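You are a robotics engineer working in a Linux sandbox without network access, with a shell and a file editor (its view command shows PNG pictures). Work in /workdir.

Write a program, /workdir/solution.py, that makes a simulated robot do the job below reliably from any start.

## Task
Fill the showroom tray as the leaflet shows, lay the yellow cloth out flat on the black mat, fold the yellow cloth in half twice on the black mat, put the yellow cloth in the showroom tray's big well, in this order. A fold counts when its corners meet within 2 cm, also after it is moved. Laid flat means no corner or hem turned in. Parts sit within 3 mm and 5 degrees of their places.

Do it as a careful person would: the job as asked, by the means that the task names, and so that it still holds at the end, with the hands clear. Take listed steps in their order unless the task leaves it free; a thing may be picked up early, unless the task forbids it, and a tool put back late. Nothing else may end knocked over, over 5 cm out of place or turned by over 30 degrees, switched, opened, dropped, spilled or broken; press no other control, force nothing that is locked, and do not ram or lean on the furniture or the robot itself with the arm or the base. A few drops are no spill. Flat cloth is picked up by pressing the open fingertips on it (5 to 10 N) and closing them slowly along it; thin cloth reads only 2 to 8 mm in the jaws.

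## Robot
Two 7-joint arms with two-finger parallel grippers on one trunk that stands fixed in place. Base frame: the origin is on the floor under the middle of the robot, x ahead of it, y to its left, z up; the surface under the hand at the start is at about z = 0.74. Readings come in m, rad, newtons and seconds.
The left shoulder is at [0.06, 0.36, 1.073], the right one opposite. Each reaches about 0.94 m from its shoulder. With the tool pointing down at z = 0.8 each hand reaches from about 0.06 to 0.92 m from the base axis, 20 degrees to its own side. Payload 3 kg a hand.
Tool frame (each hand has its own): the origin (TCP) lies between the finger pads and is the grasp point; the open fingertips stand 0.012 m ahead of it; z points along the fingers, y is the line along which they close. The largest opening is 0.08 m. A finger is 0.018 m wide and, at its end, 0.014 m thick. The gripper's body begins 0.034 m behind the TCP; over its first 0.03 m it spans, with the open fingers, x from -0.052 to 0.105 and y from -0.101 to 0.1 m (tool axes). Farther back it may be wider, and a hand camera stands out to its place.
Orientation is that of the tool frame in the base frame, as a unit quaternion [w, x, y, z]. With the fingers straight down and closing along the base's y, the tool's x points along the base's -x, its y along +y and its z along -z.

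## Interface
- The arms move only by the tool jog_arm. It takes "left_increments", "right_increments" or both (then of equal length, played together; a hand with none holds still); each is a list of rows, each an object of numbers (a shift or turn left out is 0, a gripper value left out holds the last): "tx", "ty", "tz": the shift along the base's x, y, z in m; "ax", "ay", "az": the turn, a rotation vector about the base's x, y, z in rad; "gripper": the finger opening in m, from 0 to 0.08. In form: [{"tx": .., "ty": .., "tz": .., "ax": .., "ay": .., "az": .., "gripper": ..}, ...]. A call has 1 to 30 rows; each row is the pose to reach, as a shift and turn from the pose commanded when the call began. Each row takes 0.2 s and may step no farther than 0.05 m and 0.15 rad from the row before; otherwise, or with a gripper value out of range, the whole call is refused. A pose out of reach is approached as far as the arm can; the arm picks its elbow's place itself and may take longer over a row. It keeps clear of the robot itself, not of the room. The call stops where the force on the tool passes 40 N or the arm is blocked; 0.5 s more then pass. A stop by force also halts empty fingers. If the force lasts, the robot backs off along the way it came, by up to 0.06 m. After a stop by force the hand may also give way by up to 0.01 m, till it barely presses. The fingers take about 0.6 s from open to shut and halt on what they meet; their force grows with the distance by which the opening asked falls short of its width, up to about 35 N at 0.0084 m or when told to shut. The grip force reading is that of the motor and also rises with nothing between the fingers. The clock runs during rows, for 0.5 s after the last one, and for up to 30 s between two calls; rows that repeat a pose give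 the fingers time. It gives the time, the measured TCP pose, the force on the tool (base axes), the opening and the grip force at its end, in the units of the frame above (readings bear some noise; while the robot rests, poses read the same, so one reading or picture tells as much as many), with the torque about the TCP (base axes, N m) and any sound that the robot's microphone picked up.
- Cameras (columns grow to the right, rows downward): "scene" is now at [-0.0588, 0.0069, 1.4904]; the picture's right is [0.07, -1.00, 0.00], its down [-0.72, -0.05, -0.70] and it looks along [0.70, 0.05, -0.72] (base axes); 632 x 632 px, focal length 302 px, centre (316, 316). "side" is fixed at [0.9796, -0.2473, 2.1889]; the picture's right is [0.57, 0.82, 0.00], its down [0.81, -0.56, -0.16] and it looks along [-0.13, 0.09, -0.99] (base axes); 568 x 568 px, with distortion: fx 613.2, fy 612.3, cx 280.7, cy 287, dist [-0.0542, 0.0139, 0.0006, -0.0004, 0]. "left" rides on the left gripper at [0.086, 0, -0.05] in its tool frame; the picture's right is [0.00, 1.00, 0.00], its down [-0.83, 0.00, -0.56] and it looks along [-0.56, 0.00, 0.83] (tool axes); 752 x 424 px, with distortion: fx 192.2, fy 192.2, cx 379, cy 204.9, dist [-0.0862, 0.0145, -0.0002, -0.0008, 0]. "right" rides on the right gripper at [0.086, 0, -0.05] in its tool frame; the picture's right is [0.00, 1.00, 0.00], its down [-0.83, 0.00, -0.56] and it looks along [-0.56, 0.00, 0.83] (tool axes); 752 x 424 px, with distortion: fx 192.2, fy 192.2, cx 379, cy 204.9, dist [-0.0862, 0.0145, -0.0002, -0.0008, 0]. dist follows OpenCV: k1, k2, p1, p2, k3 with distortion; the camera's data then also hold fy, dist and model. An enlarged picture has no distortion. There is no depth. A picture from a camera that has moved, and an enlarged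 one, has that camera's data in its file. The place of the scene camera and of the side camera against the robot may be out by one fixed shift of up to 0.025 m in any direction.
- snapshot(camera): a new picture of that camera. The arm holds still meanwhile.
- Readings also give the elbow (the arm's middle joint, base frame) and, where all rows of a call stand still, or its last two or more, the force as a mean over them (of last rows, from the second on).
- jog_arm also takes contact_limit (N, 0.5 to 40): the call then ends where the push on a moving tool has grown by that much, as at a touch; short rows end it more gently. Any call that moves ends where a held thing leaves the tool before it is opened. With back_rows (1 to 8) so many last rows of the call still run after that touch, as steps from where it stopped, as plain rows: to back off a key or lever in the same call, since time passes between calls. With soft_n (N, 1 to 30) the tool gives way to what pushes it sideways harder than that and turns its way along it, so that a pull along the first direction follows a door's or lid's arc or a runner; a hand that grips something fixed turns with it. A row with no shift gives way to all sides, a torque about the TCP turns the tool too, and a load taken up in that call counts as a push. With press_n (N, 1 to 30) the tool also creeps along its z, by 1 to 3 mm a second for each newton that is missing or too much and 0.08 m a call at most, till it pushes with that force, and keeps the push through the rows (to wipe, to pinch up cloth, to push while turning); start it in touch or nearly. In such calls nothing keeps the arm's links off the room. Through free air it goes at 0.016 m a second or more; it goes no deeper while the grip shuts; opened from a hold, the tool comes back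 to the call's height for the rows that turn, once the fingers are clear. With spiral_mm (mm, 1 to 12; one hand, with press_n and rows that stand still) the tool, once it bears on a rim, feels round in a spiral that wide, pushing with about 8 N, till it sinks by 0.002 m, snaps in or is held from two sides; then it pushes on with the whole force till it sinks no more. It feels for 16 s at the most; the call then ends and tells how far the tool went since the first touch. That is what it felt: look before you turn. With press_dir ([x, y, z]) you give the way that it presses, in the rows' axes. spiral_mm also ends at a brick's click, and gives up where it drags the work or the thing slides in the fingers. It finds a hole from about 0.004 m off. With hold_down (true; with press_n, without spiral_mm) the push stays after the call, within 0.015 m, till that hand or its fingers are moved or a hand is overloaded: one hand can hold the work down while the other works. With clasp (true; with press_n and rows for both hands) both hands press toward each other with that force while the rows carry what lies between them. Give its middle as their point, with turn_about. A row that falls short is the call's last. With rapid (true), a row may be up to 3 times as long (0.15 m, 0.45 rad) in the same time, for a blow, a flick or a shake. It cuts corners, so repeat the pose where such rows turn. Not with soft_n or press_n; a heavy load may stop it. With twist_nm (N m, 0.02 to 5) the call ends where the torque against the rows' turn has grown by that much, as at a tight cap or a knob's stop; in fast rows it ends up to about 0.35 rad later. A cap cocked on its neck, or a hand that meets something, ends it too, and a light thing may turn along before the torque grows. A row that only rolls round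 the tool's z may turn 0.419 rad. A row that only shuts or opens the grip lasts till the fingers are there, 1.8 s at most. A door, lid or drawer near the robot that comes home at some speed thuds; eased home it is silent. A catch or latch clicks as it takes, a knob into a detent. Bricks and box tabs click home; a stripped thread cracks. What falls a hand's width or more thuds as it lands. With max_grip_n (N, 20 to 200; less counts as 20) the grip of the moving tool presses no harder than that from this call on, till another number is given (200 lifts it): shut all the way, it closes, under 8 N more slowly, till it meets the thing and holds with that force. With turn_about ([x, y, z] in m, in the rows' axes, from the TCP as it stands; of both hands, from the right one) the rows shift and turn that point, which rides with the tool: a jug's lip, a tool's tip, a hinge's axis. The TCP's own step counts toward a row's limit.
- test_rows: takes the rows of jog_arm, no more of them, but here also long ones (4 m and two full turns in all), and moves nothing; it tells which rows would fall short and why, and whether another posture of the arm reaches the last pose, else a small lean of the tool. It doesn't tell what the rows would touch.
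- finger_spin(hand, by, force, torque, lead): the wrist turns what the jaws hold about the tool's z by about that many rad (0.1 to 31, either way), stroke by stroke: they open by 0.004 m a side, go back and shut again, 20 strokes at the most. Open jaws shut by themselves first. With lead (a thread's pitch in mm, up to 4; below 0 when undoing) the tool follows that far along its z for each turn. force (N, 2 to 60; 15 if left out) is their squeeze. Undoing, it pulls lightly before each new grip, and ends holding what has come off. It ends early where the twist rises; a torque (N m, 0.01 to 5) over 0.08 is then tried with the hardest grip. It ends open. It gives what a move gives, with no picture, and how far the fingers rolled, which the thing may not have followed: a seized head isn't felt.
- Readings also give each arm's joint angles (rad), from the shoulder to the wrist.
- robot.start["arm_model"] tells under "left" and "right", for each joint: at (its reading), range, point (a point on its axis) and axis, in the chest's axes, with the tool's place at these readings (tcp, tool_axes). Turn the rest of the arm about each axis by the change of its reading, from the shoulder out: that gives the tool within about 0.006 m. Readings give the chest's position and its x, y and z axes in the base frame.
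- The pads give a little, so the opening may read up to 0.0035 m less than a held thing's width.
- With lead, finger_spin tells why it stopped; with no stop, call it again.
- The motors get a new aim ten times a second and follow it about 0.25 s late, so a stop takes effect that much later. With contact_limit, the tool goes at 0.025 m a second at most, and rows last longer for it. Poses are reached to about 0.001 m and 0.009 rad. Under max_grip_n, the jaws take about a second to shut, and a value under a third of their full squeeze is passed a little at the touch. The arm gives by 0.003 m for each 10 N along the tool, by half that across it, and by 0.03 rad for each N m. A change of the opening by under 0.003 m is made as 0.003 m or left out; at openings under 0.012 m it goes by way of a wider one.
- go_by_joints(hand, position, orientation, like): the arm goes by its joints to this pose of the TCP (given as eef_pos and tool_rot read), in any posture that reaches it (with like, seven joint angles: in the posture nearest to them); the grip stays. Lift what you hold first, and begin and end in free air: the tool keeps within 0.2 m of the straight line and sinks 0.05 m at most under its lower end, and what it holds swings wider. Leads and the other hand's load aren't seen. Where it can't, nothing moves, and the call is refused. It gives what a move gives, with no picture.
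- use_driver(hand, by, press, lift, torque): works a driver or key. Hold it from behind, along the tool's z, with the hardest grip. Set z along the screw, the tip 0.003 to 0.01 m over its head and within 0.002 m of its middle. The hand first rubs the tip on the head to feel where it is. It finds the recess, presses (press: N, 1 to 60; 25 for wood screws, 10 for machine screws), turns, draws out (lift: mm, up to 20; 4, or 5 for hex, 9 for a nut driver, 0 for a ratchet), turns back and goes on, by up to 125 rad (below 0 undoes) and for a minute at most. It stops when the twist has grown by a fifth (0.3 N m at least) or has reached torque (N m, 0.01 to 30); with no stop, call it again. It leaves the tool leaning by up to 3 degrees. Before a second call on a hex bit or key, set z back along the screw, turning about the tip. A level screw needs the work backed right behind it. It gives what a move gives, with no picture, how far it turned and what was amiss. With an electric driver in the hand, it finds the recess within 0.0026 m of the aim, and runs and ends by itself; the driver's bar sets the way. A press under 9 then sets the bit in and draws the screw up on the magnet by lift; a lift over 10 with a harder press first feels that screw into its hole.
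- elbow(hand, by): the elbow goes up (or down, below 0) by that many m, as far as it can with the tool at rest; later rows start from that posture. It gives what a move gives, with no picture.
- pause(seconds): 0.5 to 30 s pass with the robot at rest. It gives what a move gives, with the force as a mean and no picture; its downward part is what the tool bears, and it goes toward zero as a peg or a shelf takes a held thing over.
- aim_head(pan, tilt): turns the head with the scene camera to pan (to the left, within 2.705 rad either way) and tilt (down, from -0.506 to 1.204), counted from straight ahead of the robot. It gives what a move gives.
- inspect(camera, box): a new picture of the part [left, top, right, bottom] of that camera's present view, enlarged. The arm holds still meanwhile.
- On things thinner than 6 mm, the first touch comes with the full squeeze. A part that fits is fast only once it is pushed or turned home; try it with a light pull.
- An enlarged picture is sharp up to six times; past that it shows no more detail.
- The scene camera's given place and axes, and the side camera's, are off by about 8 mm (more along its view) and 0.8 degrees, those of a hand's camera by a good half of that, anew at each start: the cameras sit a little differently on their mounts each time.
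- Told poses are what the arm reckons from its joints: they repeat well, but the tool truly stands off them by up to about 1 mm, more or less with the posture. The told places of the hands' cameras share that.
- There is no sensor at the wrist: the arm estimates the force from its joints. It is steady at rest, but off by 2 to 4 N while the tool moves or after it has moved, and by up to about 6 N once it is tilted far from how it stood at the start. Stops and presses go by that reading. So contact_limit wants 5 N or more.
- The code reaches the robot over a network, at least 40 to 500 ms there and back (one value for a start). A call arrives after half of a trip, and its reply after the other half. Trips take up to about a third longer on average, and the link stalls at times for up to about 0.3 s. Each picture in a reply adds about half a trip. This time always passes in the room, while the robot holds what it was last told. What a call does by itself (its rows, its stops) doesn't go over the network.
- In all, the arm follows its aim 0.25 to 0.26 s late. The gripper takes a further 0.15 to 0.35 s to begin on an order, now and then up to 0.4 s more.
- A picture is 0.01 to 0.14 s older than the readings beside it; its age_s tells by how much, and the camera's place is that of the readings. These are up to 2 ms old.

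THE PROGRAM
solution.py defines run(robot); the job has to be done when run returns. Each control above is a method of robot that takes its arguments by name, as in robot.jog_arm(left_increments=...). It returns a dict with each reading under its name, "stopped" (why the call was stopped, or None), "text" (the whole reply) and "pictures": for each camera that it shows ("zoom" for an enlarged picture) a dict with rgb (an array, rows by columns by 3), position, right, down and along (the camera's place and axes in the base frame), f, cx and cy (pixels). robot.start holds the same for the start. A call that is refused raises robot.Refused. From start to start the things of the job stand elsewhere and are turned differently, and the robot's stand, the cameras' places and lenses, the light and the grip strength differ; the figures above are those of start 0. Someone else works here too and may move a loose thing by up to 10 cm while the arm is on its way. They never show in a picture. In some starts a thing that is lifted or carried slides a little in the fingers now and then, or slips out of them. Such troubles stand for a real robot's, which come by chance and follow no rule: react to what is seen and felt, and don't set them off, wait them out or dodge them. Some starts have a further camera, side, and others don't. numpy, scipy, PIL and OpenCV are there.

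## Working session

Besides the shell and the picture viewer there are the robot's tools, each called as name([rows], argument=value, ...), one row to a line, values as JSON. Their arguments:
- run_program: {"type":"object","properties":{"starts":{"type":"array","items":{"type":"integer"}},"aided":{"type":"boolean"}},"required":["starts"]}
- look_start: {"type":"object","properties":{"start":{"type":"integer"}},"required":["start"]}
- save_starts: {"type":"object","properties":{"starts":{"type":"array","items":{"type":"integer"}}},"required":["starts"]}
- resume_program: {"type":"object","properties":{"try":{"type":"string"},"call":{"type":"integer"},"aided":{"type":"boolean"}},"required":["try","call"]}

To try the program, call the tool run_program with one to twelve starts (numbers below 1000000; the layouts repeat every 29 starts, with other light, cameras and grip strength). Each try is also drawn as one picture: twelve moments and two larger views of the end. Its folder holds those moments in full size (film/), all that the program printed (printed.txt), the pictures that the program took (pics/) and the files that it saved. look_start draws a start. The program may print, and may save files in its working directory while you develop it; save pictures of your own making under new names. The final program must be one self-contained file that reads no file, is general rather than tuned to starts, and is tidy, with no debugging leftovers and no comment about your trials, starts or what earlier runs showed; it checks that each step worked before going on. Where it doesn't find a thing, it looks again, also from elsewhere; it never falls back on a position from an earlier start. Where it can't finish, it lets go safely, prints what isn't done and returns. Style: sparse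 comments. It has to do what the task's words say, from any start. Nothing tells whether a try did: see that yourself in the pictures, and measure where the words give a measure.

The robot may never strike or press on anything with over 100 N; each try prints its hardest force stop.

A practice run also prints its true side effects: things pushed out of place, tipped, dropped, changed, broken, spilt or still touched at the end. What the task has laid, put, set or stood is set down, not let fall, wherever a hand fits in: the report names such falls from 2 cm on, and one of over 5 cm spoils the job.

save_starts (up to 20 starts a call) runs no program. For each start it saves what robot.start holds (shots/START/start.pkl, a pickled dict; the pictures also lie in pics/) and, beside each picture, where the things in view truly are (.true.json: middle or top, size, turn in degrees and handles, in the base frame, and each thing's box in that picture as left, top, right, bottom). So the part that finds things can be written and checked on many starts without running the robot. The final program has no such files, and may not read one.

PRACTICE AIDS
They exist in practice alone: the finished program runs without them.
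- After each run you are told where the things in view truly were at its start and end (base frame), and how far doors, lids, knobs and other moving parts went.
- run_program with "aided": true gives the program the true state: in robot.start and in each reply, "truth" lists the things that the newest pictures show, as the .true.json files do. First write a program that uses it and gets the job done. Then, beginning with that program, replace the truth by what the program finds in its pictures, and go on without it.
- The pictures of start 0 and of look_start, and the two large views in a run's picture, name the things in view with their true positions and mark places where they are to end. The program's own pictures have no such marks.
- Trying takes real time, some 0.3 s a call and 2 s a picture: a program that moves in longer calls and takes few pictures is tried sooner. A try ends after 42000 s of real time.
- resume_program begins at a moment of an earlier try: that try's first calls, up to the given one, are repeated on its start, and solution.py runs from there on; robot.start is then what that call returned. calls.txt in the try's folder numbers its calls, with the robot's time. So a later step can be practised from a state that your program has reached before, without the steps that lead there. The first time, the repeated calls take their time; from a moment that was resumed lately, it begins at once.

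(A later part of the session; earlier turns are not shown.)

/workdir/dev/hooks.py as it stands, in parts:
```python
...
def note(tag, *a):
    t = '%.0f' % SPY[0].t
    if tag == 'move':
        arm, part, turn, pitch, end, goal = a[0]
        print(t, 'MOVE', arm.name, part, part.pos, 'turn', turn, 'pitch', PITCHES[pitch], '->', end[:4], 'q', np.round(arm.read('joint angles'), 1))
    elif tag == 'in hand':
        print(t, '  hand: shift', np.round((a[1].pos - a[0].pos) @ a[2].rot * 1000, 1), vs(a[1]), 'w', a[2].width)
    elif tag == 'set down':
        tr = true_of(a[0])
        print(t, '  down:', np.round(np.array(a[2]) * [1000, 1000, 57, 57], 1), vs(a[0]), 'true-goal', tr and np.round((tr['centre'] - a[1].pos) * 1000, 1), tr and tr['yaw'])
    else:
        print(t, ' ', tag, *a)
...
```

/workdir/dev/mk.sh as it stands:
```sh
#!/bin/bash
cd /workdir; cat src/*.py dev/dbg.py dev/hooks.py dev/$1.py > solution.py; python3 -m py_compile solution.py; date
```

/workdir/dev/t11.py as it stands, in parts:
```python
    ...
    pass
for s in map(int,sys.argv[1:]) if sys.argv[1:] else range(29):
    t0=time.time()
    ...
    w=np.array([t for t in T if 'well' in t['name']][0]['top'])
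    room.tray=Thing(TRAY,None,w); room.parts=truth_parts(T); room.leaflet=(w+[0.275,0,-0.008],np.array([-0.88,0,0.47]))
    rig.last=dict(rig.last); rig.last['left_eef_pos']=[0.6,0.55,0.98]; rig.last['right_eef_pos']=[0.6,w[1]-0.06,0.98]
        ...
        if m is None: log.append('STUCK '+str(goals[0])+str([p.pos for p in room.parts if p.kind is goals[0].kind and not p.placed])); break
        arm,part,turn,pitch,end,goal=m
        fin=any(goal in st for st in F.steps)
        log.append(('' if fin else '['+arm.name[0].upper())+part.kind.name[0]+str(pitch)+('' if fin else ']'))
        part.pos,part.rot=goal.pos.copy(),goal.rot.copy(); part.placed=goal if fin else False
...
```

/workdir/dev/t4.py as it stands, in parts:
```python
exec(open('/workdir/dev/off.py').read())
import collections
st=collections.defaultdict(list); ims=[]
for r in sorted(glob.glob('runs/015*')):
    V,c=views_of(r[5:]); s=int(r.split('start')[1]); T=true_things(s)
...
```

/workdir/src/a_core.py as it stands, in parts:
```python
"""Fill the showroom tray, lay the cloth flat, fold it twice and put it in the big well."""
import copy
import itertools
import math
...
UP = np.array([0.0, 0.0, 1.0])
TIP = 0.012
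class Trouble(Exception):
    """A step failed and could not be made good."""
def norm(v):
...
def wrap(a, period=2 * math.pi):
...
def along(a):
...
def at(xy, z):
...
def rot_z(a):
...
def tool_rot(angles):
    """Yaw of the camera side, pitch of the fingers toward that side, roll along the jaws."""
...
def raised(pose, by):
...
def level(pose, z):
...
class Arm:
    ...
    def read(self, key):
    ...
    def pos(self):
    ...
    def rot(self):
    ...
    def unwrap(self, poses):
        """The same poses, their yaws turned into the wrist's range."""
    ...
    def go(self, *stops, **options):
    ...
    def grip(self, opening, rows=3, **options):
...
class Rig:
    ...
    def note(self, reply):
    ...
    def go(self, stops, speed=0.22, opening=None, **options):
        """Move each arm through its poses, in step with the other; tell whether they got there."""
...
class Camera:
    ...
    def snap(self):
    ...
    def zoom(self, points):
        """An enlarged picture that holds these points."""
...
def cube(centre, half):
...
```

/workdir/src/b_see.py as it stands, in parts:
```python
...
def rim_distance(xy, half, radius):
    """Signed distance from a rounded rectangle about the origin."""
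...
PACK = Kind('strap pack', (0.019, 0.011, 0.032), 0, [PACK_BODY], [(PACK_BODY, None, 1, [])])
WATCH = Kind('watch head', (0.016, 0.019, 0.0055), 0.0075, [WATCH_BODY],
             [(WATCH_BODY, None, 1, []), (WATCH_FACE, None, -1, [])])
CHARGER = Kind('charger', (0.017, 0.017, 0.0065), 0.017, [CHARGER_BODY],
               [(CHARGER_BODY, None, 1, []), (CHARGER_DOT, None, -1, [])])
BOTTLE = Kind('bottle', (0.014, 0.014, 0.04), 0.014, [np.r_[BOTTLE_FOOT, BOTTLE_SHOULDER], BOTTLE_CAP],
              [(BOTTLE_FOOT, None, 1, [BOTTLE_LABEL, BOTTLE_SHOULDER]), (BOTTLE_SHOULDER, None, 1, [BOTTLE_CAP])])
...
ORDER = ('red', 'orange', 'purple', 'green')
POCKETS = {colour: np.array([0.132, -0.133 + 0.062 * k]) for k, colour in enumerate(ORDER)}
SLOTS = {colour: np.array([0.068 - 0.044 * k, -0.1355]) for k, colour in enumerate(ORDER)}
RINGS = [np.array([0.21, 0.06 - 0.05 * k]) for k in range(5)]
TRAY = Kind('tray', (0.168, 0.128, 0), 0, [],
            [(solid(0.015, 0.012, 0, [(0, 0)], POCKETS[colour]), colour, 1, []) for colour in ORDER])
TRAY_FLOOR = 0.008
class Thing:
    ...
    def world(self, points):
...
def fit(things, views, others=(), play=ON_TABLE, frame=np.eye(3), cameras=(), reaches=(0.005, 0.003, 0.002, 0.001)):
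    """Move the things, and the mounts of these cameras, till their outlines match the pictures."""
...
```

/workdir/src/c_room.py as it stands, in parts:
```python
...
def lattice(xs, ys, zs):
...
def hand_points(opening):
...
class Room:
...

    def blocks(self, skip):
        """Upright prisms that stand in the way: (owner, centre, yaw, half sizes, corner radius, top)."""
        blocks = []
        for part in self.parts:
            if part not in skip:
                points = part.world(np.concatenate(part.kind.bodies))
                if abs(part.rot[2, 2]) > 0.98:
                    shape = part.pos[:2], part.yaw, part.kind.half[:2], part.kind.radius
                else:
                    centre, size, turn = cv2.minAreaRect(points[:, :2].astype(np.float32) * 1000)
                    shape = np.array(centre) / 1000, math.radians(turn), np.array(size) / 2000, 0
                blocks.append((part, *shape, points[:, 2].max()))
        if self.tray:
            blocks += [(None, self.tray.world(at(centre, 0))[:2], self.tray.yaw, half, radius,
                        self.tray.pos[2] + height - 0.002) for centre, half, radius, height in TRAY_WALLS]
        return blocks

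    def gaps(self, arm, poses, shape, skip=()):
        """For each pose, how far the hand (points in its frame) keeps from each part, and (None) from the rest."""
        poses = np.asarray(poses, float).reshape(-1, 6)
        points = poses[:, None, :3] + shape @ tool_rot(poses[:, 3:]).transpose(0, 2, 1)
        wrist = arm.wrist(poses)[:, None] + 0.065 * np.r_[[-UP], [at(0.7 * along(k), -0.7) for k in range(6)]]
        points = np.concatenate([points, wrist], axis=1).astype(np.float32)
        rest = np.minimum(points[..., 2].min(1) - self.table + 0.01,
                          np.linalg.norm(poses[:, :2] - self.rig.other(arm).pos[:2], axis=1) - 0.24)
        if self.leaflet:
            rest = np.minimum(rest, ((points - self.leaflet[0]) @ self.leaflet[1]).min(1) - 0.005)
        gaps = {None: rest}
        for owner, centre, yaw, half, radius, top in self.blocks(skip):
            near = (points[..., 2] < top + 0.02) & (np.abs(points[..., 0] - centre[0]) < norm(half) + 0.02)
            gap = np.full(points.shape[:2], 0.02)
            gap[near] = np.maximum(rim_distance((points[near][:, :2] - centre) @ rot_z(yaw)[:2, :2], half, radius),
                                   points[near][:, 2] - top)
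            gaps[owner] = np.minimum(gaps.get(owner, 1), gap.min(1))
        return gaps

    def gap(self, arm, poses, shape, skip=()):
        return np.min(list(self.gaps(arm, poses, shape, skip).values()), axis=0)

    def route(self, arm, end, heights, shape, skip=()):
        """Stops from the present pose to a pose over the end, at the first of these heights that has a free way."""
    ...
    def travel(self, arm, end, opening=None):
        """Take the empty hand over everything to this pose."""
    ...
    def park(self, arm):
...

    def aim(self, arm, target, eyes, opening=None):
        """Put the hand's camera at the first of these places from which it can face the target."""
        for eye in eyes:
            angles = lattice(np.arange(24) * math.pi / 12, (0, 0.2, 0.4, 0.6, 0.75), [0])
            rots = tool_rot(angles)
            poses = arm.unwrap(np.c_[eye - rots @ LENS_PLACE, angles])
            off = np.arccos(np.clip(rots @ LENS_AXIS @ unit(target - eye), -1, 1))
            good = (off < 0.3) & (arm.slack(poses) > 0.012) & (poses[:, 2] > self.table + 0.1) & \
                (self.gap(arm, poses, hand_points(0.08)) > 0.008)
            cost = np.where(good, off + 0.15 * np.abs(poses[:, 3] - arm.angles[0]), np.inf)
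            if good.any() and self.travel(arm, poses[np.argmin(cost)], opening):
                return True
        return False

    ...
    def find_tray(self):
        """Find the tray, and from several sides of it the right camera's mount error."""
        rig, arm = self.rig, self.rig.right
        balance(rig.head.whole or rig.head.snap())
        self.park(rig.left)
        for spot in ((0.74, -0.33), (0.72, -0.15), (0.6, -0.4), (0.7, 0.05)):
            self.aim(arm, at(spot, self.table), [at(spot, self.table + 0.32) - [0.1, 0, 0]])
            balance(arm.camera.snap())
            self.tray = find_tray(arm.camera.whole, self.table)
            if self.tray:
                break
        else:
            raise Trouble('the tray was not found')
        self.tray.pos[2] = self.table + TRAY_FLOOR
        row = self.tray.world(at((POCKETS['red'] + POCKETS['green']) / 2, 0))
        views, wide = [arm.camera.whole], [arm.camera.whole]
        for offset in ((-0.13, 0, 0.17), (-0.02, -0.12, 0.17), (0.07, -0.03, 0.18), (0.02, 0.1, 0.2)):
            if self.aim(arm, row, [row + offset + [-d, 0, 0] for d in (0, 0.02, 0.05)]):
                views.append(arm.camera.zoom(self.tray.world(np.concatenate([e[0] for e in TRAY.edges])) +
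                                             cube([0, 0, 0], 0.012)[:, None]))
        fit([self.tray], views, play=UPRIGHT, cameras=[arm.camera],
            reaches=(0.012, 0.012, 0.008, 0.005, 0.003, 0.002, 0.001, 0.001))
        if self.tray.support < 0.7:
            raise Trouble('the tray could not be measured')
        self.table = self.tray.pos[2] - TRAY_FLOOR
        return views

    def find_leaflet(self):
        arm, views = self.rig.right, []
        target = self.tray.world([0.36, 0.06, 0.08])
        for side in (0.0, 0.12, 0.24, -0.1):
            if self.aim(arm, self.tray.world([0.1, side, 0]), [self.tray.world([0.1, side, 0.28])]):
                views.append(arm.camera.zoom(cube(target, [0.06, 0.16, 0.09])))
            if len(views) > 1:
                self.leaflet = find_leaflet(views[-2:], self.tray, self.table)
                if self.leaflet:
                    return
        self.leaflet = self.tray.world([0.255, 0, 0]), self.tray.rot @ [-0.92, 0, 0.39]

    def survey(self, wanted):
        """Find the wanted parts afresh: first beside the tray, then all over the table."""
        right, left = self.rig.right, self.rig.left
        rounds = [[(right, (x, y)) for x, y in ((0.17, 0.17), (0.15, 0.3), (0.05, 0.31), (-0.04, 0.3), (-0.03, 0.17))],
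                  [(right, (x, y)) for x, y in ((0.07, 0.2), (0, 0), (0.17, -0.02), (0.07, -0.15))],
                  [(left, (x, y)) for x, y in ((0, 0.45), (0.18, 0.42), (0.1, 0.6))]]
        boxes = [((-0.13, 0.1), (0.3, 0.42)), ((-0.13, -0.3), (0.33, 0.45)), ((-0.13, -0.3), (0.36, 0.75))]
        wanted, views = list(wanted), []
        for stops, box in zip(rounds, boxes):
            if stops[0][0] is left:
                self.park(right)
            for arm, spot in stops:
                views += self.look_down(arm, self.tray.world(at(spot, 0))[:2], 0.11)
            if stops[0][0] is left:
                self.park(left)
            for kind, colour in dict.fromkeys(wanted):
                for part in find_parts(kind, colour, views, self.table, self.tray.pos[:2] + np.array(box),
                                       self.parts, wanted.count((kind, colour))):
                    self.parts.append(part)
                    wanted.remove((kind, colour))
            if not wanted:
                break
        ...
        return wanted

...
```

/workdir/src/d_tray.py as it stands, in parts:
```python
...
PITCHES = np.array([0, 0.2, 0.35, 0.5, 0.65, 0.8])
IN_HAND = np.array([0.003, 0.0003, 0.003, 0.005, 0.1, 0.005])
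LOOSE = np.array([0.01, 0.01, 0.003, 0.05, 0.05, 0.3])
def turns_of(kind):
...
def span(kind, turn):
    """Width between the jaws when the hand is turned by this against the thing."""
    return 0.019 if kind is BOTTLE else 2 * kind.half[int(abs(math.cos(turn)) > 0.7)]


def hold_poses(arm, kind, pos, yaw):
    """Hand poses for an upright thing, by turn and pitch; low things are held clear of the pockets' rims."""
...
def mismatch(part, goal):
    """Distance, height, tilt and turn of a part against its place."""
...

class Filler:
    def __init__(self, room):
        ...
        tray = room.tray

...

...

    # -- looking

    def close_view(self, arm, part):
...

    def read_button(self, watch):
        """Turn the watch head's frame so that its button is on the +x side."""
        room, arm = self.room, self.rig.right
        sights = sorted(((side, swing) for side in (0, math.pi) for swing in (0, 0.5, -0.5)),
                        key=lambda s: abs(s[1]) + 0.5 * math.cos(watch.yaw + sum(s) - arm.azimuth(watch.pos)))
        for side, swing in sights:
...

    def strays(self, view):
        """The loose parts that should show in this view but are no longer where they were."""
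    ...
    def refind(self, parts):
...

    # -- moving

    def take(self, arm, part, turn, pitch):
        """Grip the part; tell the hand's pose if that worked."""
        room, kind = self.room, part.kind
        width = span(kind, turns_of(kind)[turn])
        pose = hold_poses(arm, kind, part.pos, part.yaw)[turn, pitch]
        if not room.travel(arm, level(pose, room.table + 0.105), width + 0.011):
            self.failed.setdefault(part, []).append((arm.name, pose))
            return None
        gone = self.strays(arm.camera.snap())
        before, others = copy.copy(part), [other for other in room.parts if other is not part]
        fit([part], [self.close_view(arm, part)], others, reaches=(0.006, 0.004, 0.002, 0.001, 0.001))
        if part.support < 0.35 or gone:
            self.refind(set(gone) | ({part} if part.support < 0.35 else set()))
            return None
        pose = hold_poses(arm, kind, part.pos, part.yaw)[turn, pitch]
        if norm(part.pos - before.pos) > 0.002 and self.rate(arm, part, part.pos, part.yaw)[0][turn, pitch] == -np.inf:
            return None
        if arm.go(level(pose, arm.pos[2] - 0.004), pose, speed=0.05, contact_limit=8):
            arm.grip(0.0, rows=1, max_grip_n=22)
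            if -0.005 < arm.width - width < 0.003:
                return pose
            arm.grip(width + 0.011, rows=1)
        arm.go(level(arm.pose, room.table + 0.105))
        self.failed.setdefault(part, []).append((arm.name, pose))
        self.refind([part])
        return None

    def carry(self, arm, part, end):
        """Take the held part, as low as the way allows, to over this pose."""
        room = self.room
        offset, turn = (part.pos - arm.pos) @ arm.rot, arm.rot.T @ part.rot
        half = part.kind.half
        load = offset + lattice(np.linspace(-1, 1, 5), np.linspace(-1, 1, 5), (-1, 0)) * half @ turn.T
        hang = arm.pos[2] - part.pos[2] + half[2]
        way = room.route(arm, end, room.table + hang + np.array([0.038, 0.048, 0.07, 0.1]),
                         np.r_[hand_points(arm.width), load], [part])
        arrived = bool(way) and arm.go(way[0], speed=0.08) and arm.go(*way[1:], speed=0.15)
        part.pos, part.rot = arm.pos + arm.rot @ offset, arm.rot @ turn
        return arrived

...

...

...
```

View /workdir/tmp/m1.png

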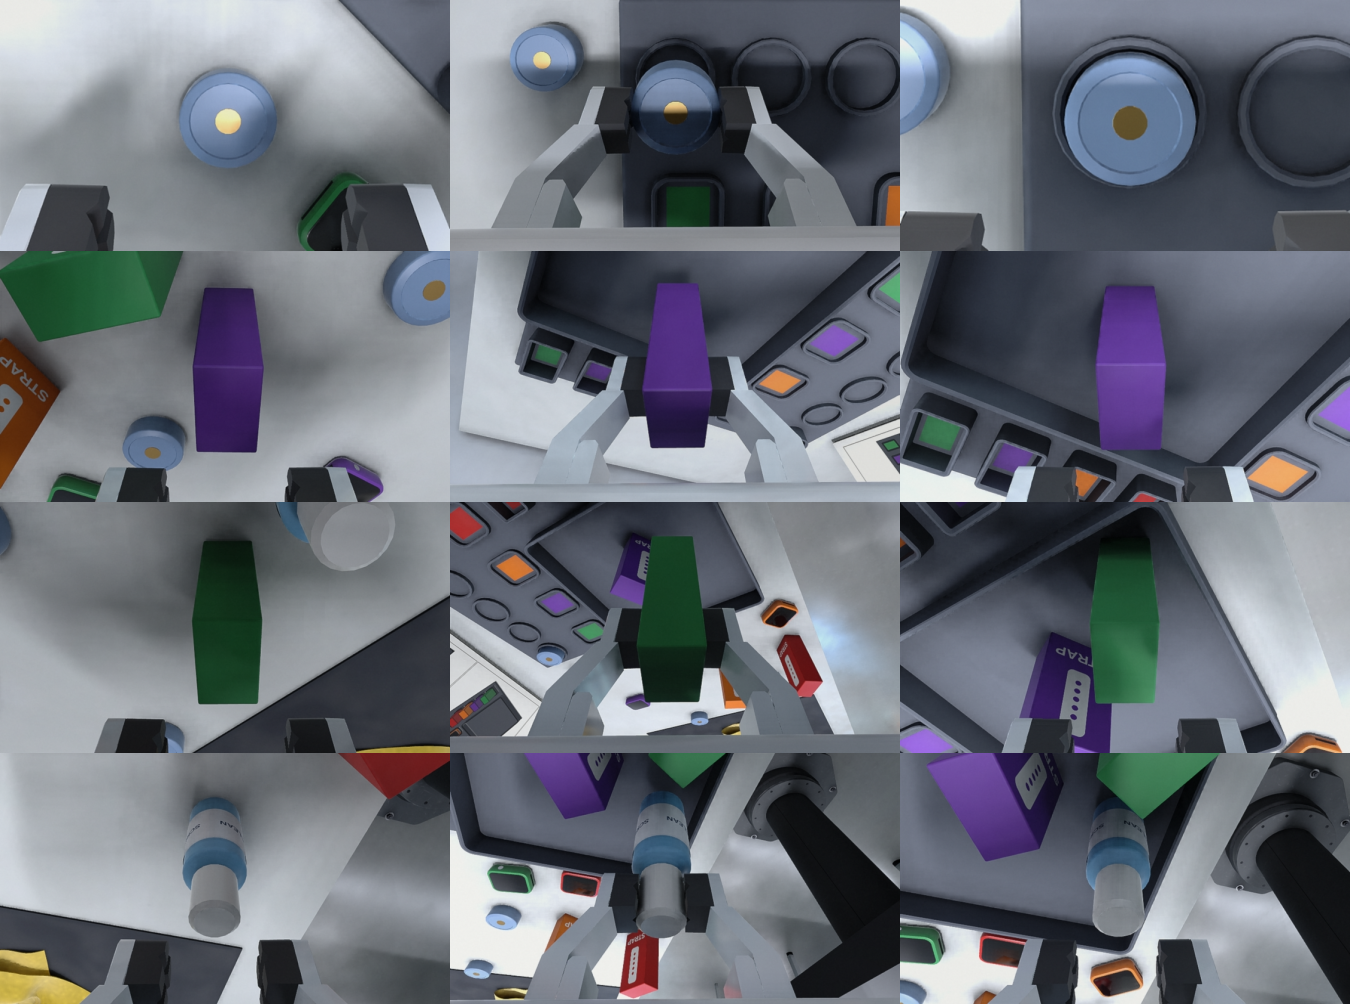

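```bash
cd /workdir && python3 - <<'E'
p='src/d_tray.py'; s=open(p).read()
i=s.index('class Filler:'); j=s.index('    # -- looking')
s=s[:i]+'''class Holds:
    """The ways in which a hand may hold a part at one place: their merits, and the loose parts in their way."""

    def __init__(self, room, arm, part, place, margin, failed=()):
        self.arm, self.part, self.place = arm, part, place
        self.poses = poses = hold_poses(arm, part.kind, place.pos, place.yaw)
        self.openings = np.array([span(part.kind, turn) + margin for turn in turns_of(part.kind)])
        gaps = {}
        for opening in set(self.openings):
            rows = self.openings == opening
            for owner, gap in room.gaps(arm, poses[rows], hand_points(opening), [part]).items():
                gaps.setdefault(owner, np.zeros(poses.shape[:2]))[rows] = gap.reshape(-1, len(PITCHES))
        slack = np.minimum(arm.slack(poses), arm.slack(raised(poses, 0.09)))
        blocked = np.array([gap <= 0.002 for gap in gaps.values()])
        loose = np.array([owner is not None and not owner.placed for owner in gaps])
        nearest = np.where(blocked, 0.008, list(gaps.values())).min(0, initial=0.008)
        merit = nearest + 0.3 * np.minimum(slack, 0.03) - 0.006 * PITCHES
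        for other, pose in failed:
            if other is arm:
                merit -= 0.01 * (np.linalg.norm((poses - pose) * [1, 1, 1, 0.03, 0.03, 0], axis=-1) < 0.012)
        self.merit = np.where((slack > 0.004) & ~blocked[~loose].any(0), merit, -np.inf)
        self.owners, self.blocked = [owner for owner, free in zip(gaps, loose) if free], np.moveaxis(blocked[loose], 0, -1)

    def ways(self, put=None):
        """The best hold for each set of blockers, best first; with put, holds that serve at both places."""
        merit, blocked = self.merit[:, None], self.blocked[:, None]
        if put:
            index = np.arange(len(merit))
            alike = (index[:, None] - index) % {PACK: 2, WATCH: 4}.get(self.part.kind, 1) == 0
            swing = np.abs(self.poses[:, None, :, 3] - put.poses[..., 3])
            merit = np.where(alike[..., None], merit + put.merit - 0.001 * swing, -np.inf)
            blocked = blocked | put.blocked
        merit, ways = merit - blocked.sum(-1), {}
        for i, j, p in zip(*np.unravel_index(np.argsort(-merit, axis=None)[:np.isfinite(merit).sum()], merit.shape)):
            crowd = tuple(itertools.compress(self.owners, blocked[i, j, p]))
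            if crowd not in ways:
                hands = [(self.arm, holds.poses[k, p], holds.openings[k]) for holds, k in ((self, i), (put, j)) if holds]
                ways[crowd] = Move(merit[i, j, p], crowd, hands, self.arm, self.part, (i, p), put and put.place)
            if not crowd:
                break
        return list(ways.values())

    def free(self, put=None):
        return next((move for move in self.ways(put) if not move.crowd), None)


Move = collections.namedtuple('Move', 'merit crowd hands arm part hold goal')


class Filler:
    def __init__(self, room):
        self.room, self.rig = room, room.rig
        tray = room.tray

        def place(kind, colour, xy):
            return Thing(kind, colour, tray.world(at(xy, kind.half[2])), tray.yaw - math.pi / 2)

        self.steps = [[place(CHARGER, 'blue', ring) for ring in RINGS[:4]],
                      [place(WATCH, colour, POCKETS[colour]) for colour in ORDER],
                      [place(PACK, colour, SLOTS[colour]) for colour in ORDER],
                      [place(BOTTLE, 'sky', RINGS[4])]]
        self.yard = cv2.convexHull(np.array([part.pos[:2] for part in room.parts], np.float32))
        self.failed = []

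    # -- planning

    def holds(self, arm, part, place=None):
        final = any(place in step for step in self.steps)
        return Holds(self.room, arm, part, place or part, 0.006 if final else 0.011, self.failed)

    def spots(self, part):
        """Free places on the table and in the big well, the roomiest first."""
        room, height = self.room, part.kind.half[2]
        low, high = self.yard.min((0, 1)), self.yard.max((0, 1))
        spots = [at(xy, room.table + height) for xy in
                 itertools.product(np.arange(low[0], high[0], 0.02), np.arange(low[1], high[1], 0.02))
                 if cv2.pointPolygonTest(self.yard, tuple(map(float, xy)), True) > 0.012 and not room.on_mat(xy, 0.025)]
        spots += list(room.tray.world(lattice((-0.055, -0.03, -0.005, 0.02), (-0.055, -0.025, 0, 0.025, 0.055), [height])))
        others = [other for other in room.parts if other is not part]

        def merit(spot):
            far = [(norm((other.pos - spot)[:2]), other) for other in others]
            if min(d for d, _ in far) < 0.05:
                return -1
            clash = [d for d, other in far if not other.placed and (other.kind.half[2] > 0.01) != (height > 0.01)]
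            return min(clash + [0.14]) + 0.3 * min(0.08, *(d for d, _ in far)) - 0.03 * norm(spot - part.pos)

        return sorted((spot for spot in spots if merit(spot) > 0), key=merit, reverse=True)

    def aside(self, part, put=None, spared=()):
        """A move to a free spot, clear of the spared hand poses, from which the right hand gets the part (to put)."""
        right = self.rig.right
        yaws = [0.0] if part.kind.round else np.arange(0, math.pi * (1 + (part.kind is WATCH)), math.pi / 6)
        for arm in (right, self.rig.left):
            take, moves, tried = self.holds(arm, part), [], set()
            for rank, spot in enumerate(self.spots(part) if take.free() else []):
                for place in (Thing(part.kind, part.colour, spot, yaw) for yaw in yaws):
                    if any(self.room.gaps(hand, pose, hand_points(opening), only=[place])[place][0] < 0.006
                           for hand, pose, opening in spared):
                        continue
                    move = take.free(self.holds(arm, part, place))
                    then = move and next(iter(self.holds(right, part, place).ways(put)), None)
                    if then and not (put and then.crowd):
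                        moves.append(move._replace(merit=move.merit + max(then.merit, -0.01) - 0.0002 * rank))
                        tried.add(rank)
                if len(tried) >= 5:
                    break
            if moves:
                return max(moves, key=lambda move: move.merit)
        return None

    def clear(self, move, spared=(), depth=0):
        """A move that takes away one of the parts that block this one."""
        spared = [*spared, *move.hands]
        found = next(filter(None, (self.aside(blocker, spared=spared) for blocker in move.crowd)), None)
        if found or depth > 1:
            return found
        ways = [way for blocker in move.crowd for arm in self.rig.arms for way in self.holds(arm, blocker).ways()
                if way.crowd and move.part not in way.crowd]
        ways = sorted(ways, key=lambda way: -way.merit)[:3]
        return next(filter(None, (self.clear(way, spared, depth + 1) for way in ways)), None)

    def plan(self, goals):
        right, options = self.rig.right, []
        for part in self.room.parts:
            goal = next((goal for goal in goals if (goal.kind, goal.colour) == (part.kind, part.colour)), None)
            if goal and not part.placed:
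                put = self.holds(right, part, goal)
                options += [(way.merit, way, None) for way in self.holds(right, part).ways(put)]
                options += [(way.merit - 1.1 - 0.3 * (arm is not right), way, put) for arm in self.rig.arms
                            for way in self.holds(arm, part).ways()]
                options += [(way.merit - 3, way, None) for way in put.ways() if way.crowd]
        for _, way, put in sorted(options, key=lambda option: -option[0])[:25]:
            move = self.clear(way) if way.crowd else self.aside(way.part, put) if put else way
            if move:
                return move
        return None

'''+s[j:]
i=s.index('    # -- moving')
s=s[:i]+'''    # -- moving

    def take(self, move):
        """Grip the part; tell whether that worked."""
        room, arm, part = self.room, move.arm, move.part
        _, pose, opening = move.hands[0]
        if not room.travel(arm, level(pose, room.table + 0.105), opening):
            self.failed.append((arm, pose))
            return False
        gone = self.strays(arm.camera.snap())
        before, others = part.pos, [other for other in room.parts if other is not part]
        fit([part], [self.close_view(arm, part)], others, reaches=(0.006, 0.004, 0.002, 0.001, 0.001))
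        if part.support < 0.35 or gone:
            note('gone', *gone, part.support)
            self.refind(set(gone) | ({part} if part.support < 0.35 else set()))
            return False
        if norm(part.pos - before) > 0.003:
            return False
        pose = hold_poses(arm, part.kind, part.pos, part.yaw)[move.hold]
        if arm.go(level(pose, arm.pos[2] - 0.004), pose, speed=0.05, contact_limit=8):
            arm.grip(0.0, rows=1, max_grip_n=22)
            if -0.005 < arm.width - span(part.kind, turns_of(part.kind)[move.hold[0]]) < 0.003:
                return True
            note('bad grip', arm.width)
            arm.grip(opening, rows=1)
        arm.go(level(arm.pose, room.table + 0.105))
        self.failed.append((arm, pose))
        self.refind([part])
        return False

    def in_hand(self, arm, part):
        """The held part as the hand's camera sees it."""
        seen = copy.copy(part)
        fit([seen], [self.close_view(arm, part)], play=IN_HAND, frame=arm.rot,
            reaches=(0.008, 0.006, 0.004, 0.002, 0.001, 0.001))
        note('in hand', part, seen, arm)
        return seen

    def carry(self, arm, part, end):
        """Take the held part, as low as the way allows, to over this pose."""
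        room = self.room
        offset, turn = (part.pos - arm.pos) @ arm.rot, arm.rot.T @ part.rot
        half = part.kind.half
        load = offset + lattice(np.linspace(-1, 1, 5), np.linspace(-1, 1, 5), (-1, 0)) * half @ turn.T
        hang = arm.pos[2] - part.pos[2] + half[2]
        way = room.route(arm, end, room.table + hang + np.array([0.038, 0.048, 0.07, 0.1]),
                         np.r_[hand_points(arm.width), load], [part])
        arrived = bool(way) and arm.go(way[0], speed=0.08) and arm.go(*way[1:], speed=0.15)
        part.pos, part.rot = arm.pos + arm.rot @ offset, arm.rot @ turn
        return arrived

    def lower(self, arm, part, goal, bias):
        """Bring the held part down into its place, from where it is seen to sit in the fingers."""
        seen = self.in_hand(arm, part)
        offset, pose = (seen.pos - arm.pos) @ arm.rot - bias, arm.pose
        if seen.support < 0.3:
            seen, offset = part, (part.pos - arm.pos) @ arm.rot
        lean = seen.rot[:, 2] @ at(along(pose[3]), 0)
        pose[4] += math.asin(lean) * (abs(lean) > 0.05)
        pose[5] = offset[1] = 0
        if not part.kind.round:
            pose[3] += wrap(goal.yaw - seen.yaw, math.pi)
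        pose[:3] = goal.pos + 0.001 * UP - tool_rot(pose[3:]) @ offset
        above = raised(pose, 0.017 if part.kind.half[2] > 0.01 else 0.007)
        arm.go(level(pose, max(arm.pos[2] - 0.004, above[2])), above, speed=0.05, contact_limit=8)
        arm.go(pose, speed=0.012, contact_limit=7)
        note('lowered', part, arm.pos - pose[:3], arm.read('ft_force'))

    def make(self, move):
        room, arm, part, goal = self.room, move.arm, move.part, move.goal
        if not self.take(move):
            return
        width = arm.width
        seen = self.in_hand(arm, part)
        bias = (seen.pos - part.pos) @ arm.rot * (seen.support > 0.3)
        if not self.carry(arm, part, move.hands[1][1]):
            note('carry failed', part, arm.width, self.rig.last['stopped'])
            if arm.width > width - 0.006:
                raise Trouble(f'no way to carry the {part}')
            arm.go(level(arm.pose, room.table + 0.12))
            self.refind([part])
            return
        self.lower(arm, part, goal, bias)
        arm.grip(width + 0.008, rows=1)
        arm.go(raised(arm.pose, 0.03), level(arm.pose, room.table + 0.115), speed=0.12)
        part.pos, part.rot = goal.pos.copy(), goal.rot.copy()
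        fit([part], [self.close_view(arm, part)], room.parts, play=LOOSE * [1, 1, 0.01, 1, 1, 1],
            reaches=(0.005, 0.003, 0.002, 0.001, 0.001))
        note('set down', part, goal, mismatch(part, goal))
        if part.support < 0.3:
            self.refind([part])
        elif any(goal in step for step in self.steps) and np.all(np.array(mismatch(part, goal)) < [0.0025, 0.002, 0.06, 0.07]):
            part.placed = goal

    def fill(self):
        room, rig = self.room, self.rig
        for _ in range(32):
            filled = [part.placed for part in room.parts]
            goals = next(filter(None, ([goal for goal in step if goal not in filled] for step in self.steps)), None)
            if not goals:
                return
            if goals[0].kind is WATCH:
                lost = [part for part in room.parts if part.kind is WATCH and not part.button_known and
                        not self.read_button(part)]
                if lost:
                    self.refind(lost)
                    continue
            move = self.plan(goals)
            if move is None:
                raise Trouble(f'no way to get at the {goals[0]}')
            room.park(rig.other(move.arm))
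            note('move', move)
            self.make(move)
        raise Trouble('the tray is not filled')
'''
s=s.replace('''        room, arm = self.room, self.rig.right
        sights =''','''        room, arm = self.room, self.rig.right
        room.park(self.rig.left)
        sights =''')
open(p,'w').write(s)

p='src/a_core.py'; s=open(p).read()
s=s.replace('import copy\n','import collections\nimport copy\n')
open(p,'w').write(s)

p='src/c_room.py'; s=open(p).read()
s=s.replace('''    def blocks(self, skip):
        """Upright prisms that stand in the way: (owner, centre, yaw, half sizes, corner radius, top)."""
        blocks = []
        for part in self.parts:''','''    def on_mat(self, xy, margin=0.0):
        return self.mat is not None and rim_distance((at(xy, 0) - self.mat.pos) @ self.mat.rot[:, :2], MAT.half, 0) < margin

    def blocks(self, skip, only=None):
        """Upright prisms that stand in the way: (owner, centre, yaw, half sizes, corner radius, top)."""
        blocks = []
        for part in only or self.parts:''')
s=s.replace("def gaps(self, arm, poses, shape, skip=()):","def gaps(self, arm, poses, shape, skip=(), only=None):")
s=s.replace("in self.blocks(skip):\n            near","in self.blocks(skip, only):\n            near")
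s=s.replace('''        rest = np.minimum(points[..., 2].min(1) - self.table + 0.01,
                          np.linalg.norm(poses[:, :2] - self.rig.other(arm).pos[:2], axis=1) - 0.24)
''','''        rest = points[..., 2].min(1) - self.table + 0.01
''')
s=s.replace('''        return np.min(list(self.gaps(arm, poses, shape, skip).values()), axis=0)
''','''        apart = np.linalg.norm(np.reshape(poses, (-1, 6))[:, :2] - self.rig.other(arm).pos[:2], axis=1) - 0.24
        return np.min([apart, *self.gaps(arm, poses, shape, skip).values()], axis=0)
''')
s=s.replace('''    def aim(self, arm, target, eyes, opening=None):''','''    def aim(self, arm, target, eyes, opening=None, yaws=np.arange(24) * math.pi / 12):''')
s=s.replace("angles = lattice(np.arange(24) * math.pi / 12, (0, 0.2","angles = lattice(yaws, (0, 0.2")
i=s.index("        self.tray.pos[2] = self.table + TRAY_FLOOR\n"); j=s.index("    def survey(")
s=s[:i]+'''        self.tray.pos[2] = self.table + TRAY_FLOOR
        self.leaflet = self.tray.world([0.255, 0, 0]), self.tray.rot @ [-0.9, 0, 0.44]
        views = [arm.camera.whole]
        self.tray.pos[2] = self.touch(arm, self.tray.world([0, -0.02, 0]), self.tray.yaw - math.pi / 2)
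        self.table = self.tray.pos[2] - TRAY_FLOOR
        row = self.tray.world(at((POCKETS['red'] + POCKETS['green']) / 2, 0))
        for offset in ((-0.13, 0, 0.17), (0.02, 0.1, 0.2), (0.07, -0.03, 0.18), (-0.02, -0.12, 0.17)):
            if self.aim(arm, row, [row + offset + [-d, 0, 0] for d in (0, 0.02, 0.05)]):
                views.append(arm.camera.zoom(self.tray.world(np.concatenate([e[0] for e in TRAY.edges])) +
                                             cube([0, 0, 0], 0.012)[:, None]))
        fit([self.tray], views, cameras=[arm.camera], reaches=(0.012, 0.012, 0.008, 0.005, 0.003, 0.002, 0.001, 0.001))
        if self.tray.support < 0.7:
            raise Trouble('the tray could not be measured')

    def touch(self, arm, spot, yaw):
        """The height of the surface at this spot, by feel."""
        pose = arm.unwrap(np.r_[spot + (TIP + 0.035) * UP, yaw, 0, 0])
        self.travel(arm, pose, 0.04)
        arm.go(raised(pose, -0.027), speed=0.025, contact_limit=6)
        for _ in range(3):
            before = arm.pos[2]
            arm.grip(0.04, rows=6, press_n=6)
            if before - arm.pos[2] < 0.002:
                break
        height = arm.pos[2] - TIP
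        arm.go(raised(pose, 0.05), opening=0.08)
        return height

    def find_leaflet(self):
        arm, views = self.rig.right, []
        for side in (-0.1, 0.02, -0.04, 0.1):
            if self.aim(arm, self.tray.world([0.1, side, 0]), [self.tray.world([0.1, side, 0.28])],
                        yaws=self.tray.yaw + np.array([-1.3, 1.3])):
                views.append(arm.camera.snap())
            found = len(views) > 1 and find_leaflet(views[-2:], self.tray, self.table)
            if found:
                self.leaflet = found
                return

'''+s[j:]
open(p,'w').write(s)

p='dev/hooks.py'; s=open(p).read()
s=s.replace('''        arm, part, turn, pitch, end, goal = a[0]
        print(t, 'MOVE', arm.name, part, part.pos, 'turn', turn, 'pitch', PITCHES[pitch], '->', end[:4], 'q', np.round(arm.read('joint angles'), 1))''','''        m = a[0]
        print(t, 'MOVE', m.arm.name, m.part, m.part.pos[:2], 'yaw %.1f' % m.hands[0][1][3], 'pitch', PITCHES[m.hold[1]], '->', m.hands[1][1][:4])''')
open(p,'w').write(s)
p='dev/t11.py'; s=open(p).read()
s=s.replace("arm,part,turn,pitch,end,goal=m","arm,part,pitch,goal=m.arm,m.part,m.hold[1],m.goal")
s=s.replace("for s in map","LF=float(os.environ.get('LF',0.275))\nfor s in map").replace("w+[0.275,0,-0.008]","w+[LF,0,-0.008]")
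open(p,'w').write(s)
E
(LF=0.31 timeout 500 python3 -u dev/t11.py $(seq 0 14) > tmp/p1.txt 2>&1 &); LF=0.31 timeout 500 python3 -u dev/t11.py $(seq 15 28) > tmp/p2.txt 2>&1; sleep 30; cat tmp/p1.txt tmp/p2.txt
```

```text
0 13 15 c2 c0 [Rs1] c2 [Rs0] c3 w0 w1 w2 w0 s0 s0 s0 s0 b1 1s
1 13 16 c2 c1 [Rs0] c1 c3 w0 w0 w0 [Rw5] w0 s0 s0 s0 [Rs2] s0 b1 2s
2 13 12 c3 c3 [Rs2] c3 [Rs0] c3 w0 [Rb0] w0 [Rs1] [Rs0] STUCK red watch head[array([ 0.907 , -0.109 ,  0.7455]), array([0.829 , 0.014 , 0.7455])] 15s
3 13 18 c2 [Rs4] c4 [Rs0] c3 [Rs1] c3 w1 w1 [Rs0] w0 [Rs0] w2 s0 s0 s0 s0 b4 2s
4 13 17 c1 c1 [Rb0] c3 [Rs0] [Rs1] c3 w0 w0 w2 [Rs0] w2 s0 s0 s0 s0 b1 2s
5 13 17 c1 c1 c1 [Rb0] c3 w0 [Rs0] w0 w2 [Rs1] w2 s0 s0 s1 [Rs4] s1 b1 2s
6 13 15 c1 c1 c2 [Rb0] c2 w0 w0 w2 w4 s0 s0 s0 [Ls5] s1 b1 2s
7 13 14 c4 c2 [Rs0] c3 [Rs0] c3 w0 w0 w1 w2 s0 s0 s0 STUCK green strap pack[array([ 0.923, -0.236,  0.772])] 1s
8 13 14 c1 c1 c2 c1 w0 w2 w2 [Rb0] w0 s0 s0 s0 s0 b1 1s
9 13 11 c1 c1 c1 [Rs0] c0 [Rs0] w0 w0 [Rs4] w0 STUCK red watch head[array([ 0.854 , -0.114 ,  0.7455])] 2s
10 13 17 c4 c1 [Rs0] c3 [Lc2] c1 w0 w2 [Rb0] w0 [Rs0] w0 s0 s0 s0 s2 b1 2s
11 13 18 c1 [Rs0] c1 c1 [Rs1] c2 w0 w1 w0 [Rb0] [Rw5] w1 s0 s0 s0 [Rs3] s1 b1 5s
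12 13 16 c1 c1 c1 [Rs1] [Rs0] c1 w0 w0 w0 w0 s0 s0 s0 [Rs5] s2 b1 1s
13 13 14 c1 c2 c1 c2 w0 w0 [Rs4] w2 w2 s0 s0 s0 s0 b1 1s
14 13 15 c1 c2 c3 c1 w0 w0 [Rs0] w0 w2 s0 s0 s0 [Rs3] s0 b1 1s
15 13 18 c2 c2 c1 [Rb0] c2 w0 [Rs1] w0 [Rs0] w0 [Rs2] w3 s0 s0 s0 [Ls2] s2 b1 2s
16 13 16 c1 c1 c2 [Rs0] c2 w0 w1 [Rs0] w3 [Rb0] w3 s0 s0 s0 s0 b1 1s
17 13 15 c2 c2 c0 [Rs0] c2 w0 w0 [Rs0] w0 [Rs0] w3 s0 s0 s0 STUCK orange strap pack[array([ 0.901, -0.097,  0.772])] 2s
18 13 16 c1 c1 c2 [Rs1] c3 w0 w2 [Rs0] w1 [Rw4] w0 s0 s0 s0 s0 b1 2s
19 13 16 c1 c1 c1 [Rs0] c3 w0 w0 w3 [Rs0] w0 s0 s0 s1 [Rs3] s1 b1 2s
20 13 13 c1 c2 c2 c2 w0 w0 w0 w2 s0 s0 s0 s1 b1 1s
21 13 14 c1 c1 [Rb0] c2 [Rs1] c4 w0 w0 w0 w2 s0 s0 s0 STUCK orange strap pack[array([ 0.907, -0.106,  0.772])] 1s
22 13 14 c1 c1 c2 [Rs0] c2 w0 w0 w0 w3 s0 s0 s0 s0 b1 1s
23 13 17 c2 c2 [Rb0] c2 [Lc1] c1 w0 w2 [Rs1] w0 [Rs0] w2 s0 s0 s1 s1 b1 2s
24 13 15 c1 c1 c1 [Rs0] c2 w0 w1 w3 [Rs0] w0 s0 s0 [Rb0] s0 STUCK purple strap pack[array([ 0.891, -0.178,  0.772])] 1s
25 13 17 c1 c0 [Rs0] c1 [Rs0] c2 w0 w2 [Rs0] w0 [Rb0] w3 s0 s0 s0 s0 b1 2s
26 13 18 c2 c2 [Rs0] c2 [Rb0] c2 w0 w2 [Rs0] w0 [Rb0] [Rs5] w2 s0 s0 s0 s0 b1 2s
27 13 15 c1 c1 c2 c3 w0 w0 w1 [Rs0] w0 s0 s0 s2 [Rs2] s0 b1 1s
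28 13 16 c1 c1 c1 c2 w0 w2 [Rb3] [Rs0] w0 [Rw4] w1 s0 s0 s0 s1 b1 2s
```

```bash
cd /workdir && python3 - <<'E'
p='src/d_tray.py'; s=open(p).read()
s=s.replace('''    return 0.019 if kind is BOTTLE else 2 * kind.half[int(abs(math.cos(turn)) > 0.7)]
''','''    core = kind.half[:2] - kind.radius
    return 0.019 if kind is BOTTLE else round(2 * (kind.radius + core @ np.abs(along(turn))[::-1]), 4)
''')
s=s.replace("IN_HAND =","SKEWS = (0, 0.2, -0.2, 0.4, -0.4, 0.6, -0.6)\nIN_HAND =")
s=s.replace('''    def __init__(self, room, arm, part, place, margin, failed=()):
        self.arm, self.part, self.place = arm, part, place
        self.poses = poses = hold_poses(arm, part.kind, place.pos, place.yaw)
        self.openings = np.array([span(part.kind, turn) + margin for turn in turns_of(part.kind)])''','''    def __init__(self, room, arm, part, place, skew, margin, failed):
        self.arm, self.part, self.place, self.skew = arm, part, place, skew
        self.poses = poses = hold_poses(arm, part.kind, place.pos, place.yaw + skew)
        self.openings = np.array([span(part.kind, turn + skew) + margin for turn in turns_of(part.kind)])''')
s=s.replace("self.arm, self.part, (i, p), put and put.place)","self.arm, self.part, (i, p), self.skew,\n                                   put and put.place)")
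s=s.replace("'merit crowd hands arm part hold goal'","'merit crowd hands arm part hold skew goal'")
s=s.replace('''    def holds(self, arm, part, place=None):
        final = any(place in step for step in self.steps)
        return Holds(self.room, arm, part, place or part, 0.006 if final else 0.011, self.failed)
''','''    def final(self, place):
        return any(place in step for step in self.steps)

    def holds(self, arm, part, place=None, skew=0):
        return Holds(self.room, arm, part, place or part, skew, 0.006 if self.final(place) else 0.011, self.failed)

    def grips(self, part):
        """The holds of both hands; askew to the part's sides only where no square one reaches it."""
        for size in sorted({abs(skew) for skew in SKEWS}):
            found = [self.holds(arm, part, skew=skew) for arm in self.rig.arms[::-1] for skew in {size, -size}]
            found = [holds for holds in found if np.isfinite(holds.merit).any()]
            if found or part.kind.round:
                return found
        return []
''')
s=s.replace("SKEWS = (0, 0.2, -0.2, 0.4, -0.4, 0.6, -0.6)\n","").replace("for size in sorted({abs(skew) for skew in SKEWS}):","for size in (0, 0.2, 0.4, 0.6):")
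s=s.replace('''        for arm in (right, self.rig.left):
            take, moves, tried = self.holds(arm, part), [], set()
''','''        for take in self.grips(part):
            moves, tried = [], set()
''')
s=s.replace("move = take.free(self.holds(arm, part, place))","move = take.free(self.holds(take.arm, part, place, take.skew))")
s=s.replace("for blocker in move.crowd for arm in self.rig.arms for way in self.holds(arm, blocker).ways()","for blocker in move.crowd for take in self.grips(blocker) for way in take.ways()")
s=s.replace('''                options += [(way.merit - 1.1 - 0.3 * (arm is not right), way, put) for arm in self.rig.arms
                            for way in self.holds(arm, part).ways()]''','''                options += [(way.merit - 1.1 - 0.3 * (way.arm is not right), way, put) for take in self.grips(part)
                            for way in take.ways()]''')
s=s.replace("pose = hold_poses(arm, part.kind, part.pos, part.yaw)[move.hold]","pose = hold_poses(arm, part.kind, part.pos, part.yaw + move.skew)[move.hold]")
s=s.replace("if -0.005 < arm.width - span(part.kind, turns_of(part.kind)[move.hold[0]]) < 0.003:","if span(part.kind, turns_of(part.kind)[move.hold[0]]) - 0.005 < arm.width < opening - 0.008:")
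s=s.replace("elif any(goal in step for step in self.steps) and","elif self.final(goal) and")
s=s.replace("        if not part.kind.round:\n            pose[3] +=","        if self.final(goal) and not part.kind.round:\n            pose[3] +=")
s=s.replace('''        arm.grip(width + 0.008, rows=1)
''','''        arm.grip(max(width + 0.008, move.hands[1][2]), rows=1)
''')
s=s.replace('''        part.pos, part.rot = goal.pos.copy(), goal.rot.copy()
        fit([part], [self.close_view(arm, part)], room.parts, play=LOOSE * [1, 1, 0.01, 1, 1, 1],
            reaches=(0.005, 0.003, 0.002, 0.001, 0.001))
''','''        part.pos, part.rot = goal.pos.copy(), goal.rot @ rot_z(move.skew / 2)
        fit([part], [self.close_view(arm, part)], room.parts, play=LOOSE * [1, 1, 0.01, 1, 1, 1],
            reaches=(0.006, 0.005, 0.003, 0.002, 0.001, 0.001))
''')
open(p,'w').write(s)
p='dev/t11.py'; s=open(p).read()
s=s.replace("str(pitch)+","str(pitch)+('~%.1f'%m.skew if m.skew else '')+")
open(p,'w').write(s)
E
LF=0.31 timeout 500 python3 -u dev/t11.py 2 7 9 17 21 24;  LF=0.275 timeout 500 python3 -u dev/t11.py 2 7 9 17 21 24 3 4 6 18
```

```text
2 13 13 c3 c3 [Rs2] c3 [Rs0] c3 w0 [Rb0] w0 [Rs1] [Rs0] [Rb0] STUCK red watch head[array([ 0.907 , -0.109 ,  0.7455]), array([0.829 , 0.014 , 0.7455])] 31s
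7 13 16 c4 c2 [Rs0] c3 [Rs0] c3 w0 w0 w1 w2 s0 s0 s0 [Rs5~-0.2] s2 b3 2s
9 13 17 c1 c1 c1 [Rs0] c0 [Rs0] w0 w0 [Rs4] w0 [Rw4~0.2] w0 s0 s0 s0 s0 b1 2s
17 13 17 c2 c2 c0 [Rs0] c2 w0 w0 [Rs0] w0 [Rs0] w3 s0 s0 s0 [Rs5~0.4] s1 b4 2s
21 13 16 c1 c1 [Rb0] c2 [Rs1] c4 w0 w0 w0 w2 s0 s0 s0 [Rs5~-0.2] s1 b1 1s
24 13 17 c1 c1 c1 [Rs0] c2 w0 w1 w3 [Rs0] w0 s0 s0 [Rb0] s0 [Rs5~0.2] s1 b1 2s
2 13 13 c3 c3 [Rs2] c3 [Rs0] c3 w0 [Rb0] w0 [Rs1] [Rs0] [Rb0] STUCK red watch head[array([ 0.907 , -0.109 ,  0.7455]), array([0.829 , 0.014 , 0.7455])] 31s
7 13 16 c4 c2 [Rs0] c3 [Rs0] c3 w0 w0 w1 w2 s0 s0 s0 [Rs5~-0.2] s2 b3 2s
9 13 17 c1 c1 c1 [Rs0] c3 [Rs0] w0 w0 [Rs4] w0 [Rw4~0.2] w0 s0 s0 s0 s0 b1 2s
17 13 17 c2 c2 [Rs0] c2 c2 w0 w0 w0 [Rs0] [Rs0] w3 s0 s0 s0 [Rs5~0.4] s1 b4 2s
21 13 17 c1 c1 [Rb0] c2 [Lc5] c1 w2 w0 w2 [Rs1] w1 s0 s0 s1 [Rs5~-0.6] s1 b1 2s
24 13 17 c1 c1 c1 [Rs0] c2 w0 w3 [Rs0] w0 w2 s0 s0 [Rb0] s0 [Rs5~0.2] s1 b1 2s
3 13 18 c2 [Rs4] c4 [Rs0] c3 [Rs1] c3 w1 w1 [Rs0] w0 [Rs0] w2 s0 s0 s0 s0 b4 2s
4 13 17 [Rs0] c1 c1 [Rb0] c3 [Rs0] [Rs1] c3 w0 w2 w2 w2 s0 s0 s0 s0 b1 2s
6 13 16 c1 c2 c2 [Rb0] c2 w0 w0 w2 [Rw4~0.2] w0 s0 s0 s0 [Ls5] s1 b1 2s
18 13 10 c1 c1 c2 [Rs1] c3 w0 w2 [Rs0] w1 STUCK purple watch head[array([ 0.899 , -0.163 ,  0.7455])] 1s
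```

```bash
cd /workdir && cat > dev/t13.py <<'E'
exec(open('/workdir/dev/t11.py').read())
print(w)
for p in room.parts: print(p,p.pos,round(math.degrees(p.yaw)),bool(p.placed))
for p in room.parts:
    if p.kind is goals[0].kind and not p.placed:
        for arm in rig.arms:
            for sk in (0,.2,-.2,.4,-.4,.6,-.6):
                H=F.holds(arm,p,skew=sk); print(p,arm.name,sk,[(np.round(w.merit,3),[str(c) for c in w.crowd],w.hold) for w in H.ways()], np.round(arm.slack(H.poses).max(),3))
E
LF=0.31 python3 dev/t13.py 2 | sed 's/np.int64//g;s/np.float64//g'
```

```text
2 13 13 c3 c3 [Rs2] c3 [Rs0] c3 w0 [Rb0] w0 [Rs1] [Rs0] [Rb0] STUCK red watch head[array([ 0.907 , -0.109 ,  0.7455]), array([0.829 , 0.014 , 0.7455])] 31s
[ 0.688 -0.335  0.748]
bottle [ 0.667 -0.105  0.78 ] 0 False
charger [ 0.898  -0.325   0.7545] -90 True
green watch head [ 0.82   -0.282   0.7535] -90 True
green strap pack [ 0.708 -0.335  0.78 ] 0 False
charger [ 0.898  -0.275   0.7545] -90 True
purple watch head [ 0.907  -0.109   0.7455] -22 False
purple strap pack [ 0.633 -0.28   0.78 ] 60 False
charger [ 0.898  -0.425   0.7545] -90 True
orange watch head [ 0.82   -0.406   0.7535] -90 True
orange strap pack [ 0.767 -0.145  0.772] 150 False
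charger [ 0.898  -0.375   0.7545] -90 True
red watch head [0.829  0.014  0.7455] 110 False
red strap pack [ 0.687 -0.005  0.772] 60 False
purple watch head left 0 [] -0.069
purple watch head left 0.2 [] -0.071
purple watch head left -0.2 [] -0.069
purple watch head left 0.4 [] -0.077
purple watch head left -0.4 [] -0.071
purple watch head left 0.6 [] -0.088
purple watch head left -0.6 [] -0.122
purple watch head right 0 [] -0.003
purple watch head right 0.2 [((0.004), [], ((0), (5)))] 0.006
purple watch head right -0.2 [] -0.018
purple watch head right 0.4 [((0.002), [], ((0), (5)))] 0.01
purple watch head right -0.4 [] -0.039
purple watch head right 0.6 [((0.006), [], ((0), (4)))] 0.011
purple watch head right -0.6 [((0.003), [], ((1), (5)))] 0.01
red watch head left 0 [((0.011), [], ((3), (4)))] 0.029
red watch head left 0.2 [((0.007), [], ((3), (5)))] 0.012
red watch head left -0.2 [((0.013), [], ((3), (4)))] 0.041
red watch head left 0.4 [] -0.011
red watch head left -0.4 [((0.014), [], ((3), (3)))] 0.047
red watch head left 0.6 [((0.012), [], ((2), (3)))] 0.049
red watch head left -0.6 [((0.014), [], ((3), (3)))] 0.049
red watch head right 0 [((0.011), [], ((3), (3)))] 0.038
red watch head right 0.2 [((0.012), [], ((3), (5)))] 0.038
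red watch head right -0.2 [((0.013), [], ((3), (4)))] 0.037
red watch head right 0.4 [((0.011), [], ((3), (3)))] 0.037
red watch head right -0.4 [((0.011), [], ((3), (4)))] 0.032
red watch head right 0.6 [] -0.012
red watch head right -0.6 [((0.008), [], ((3), (4)))] 0.022
```

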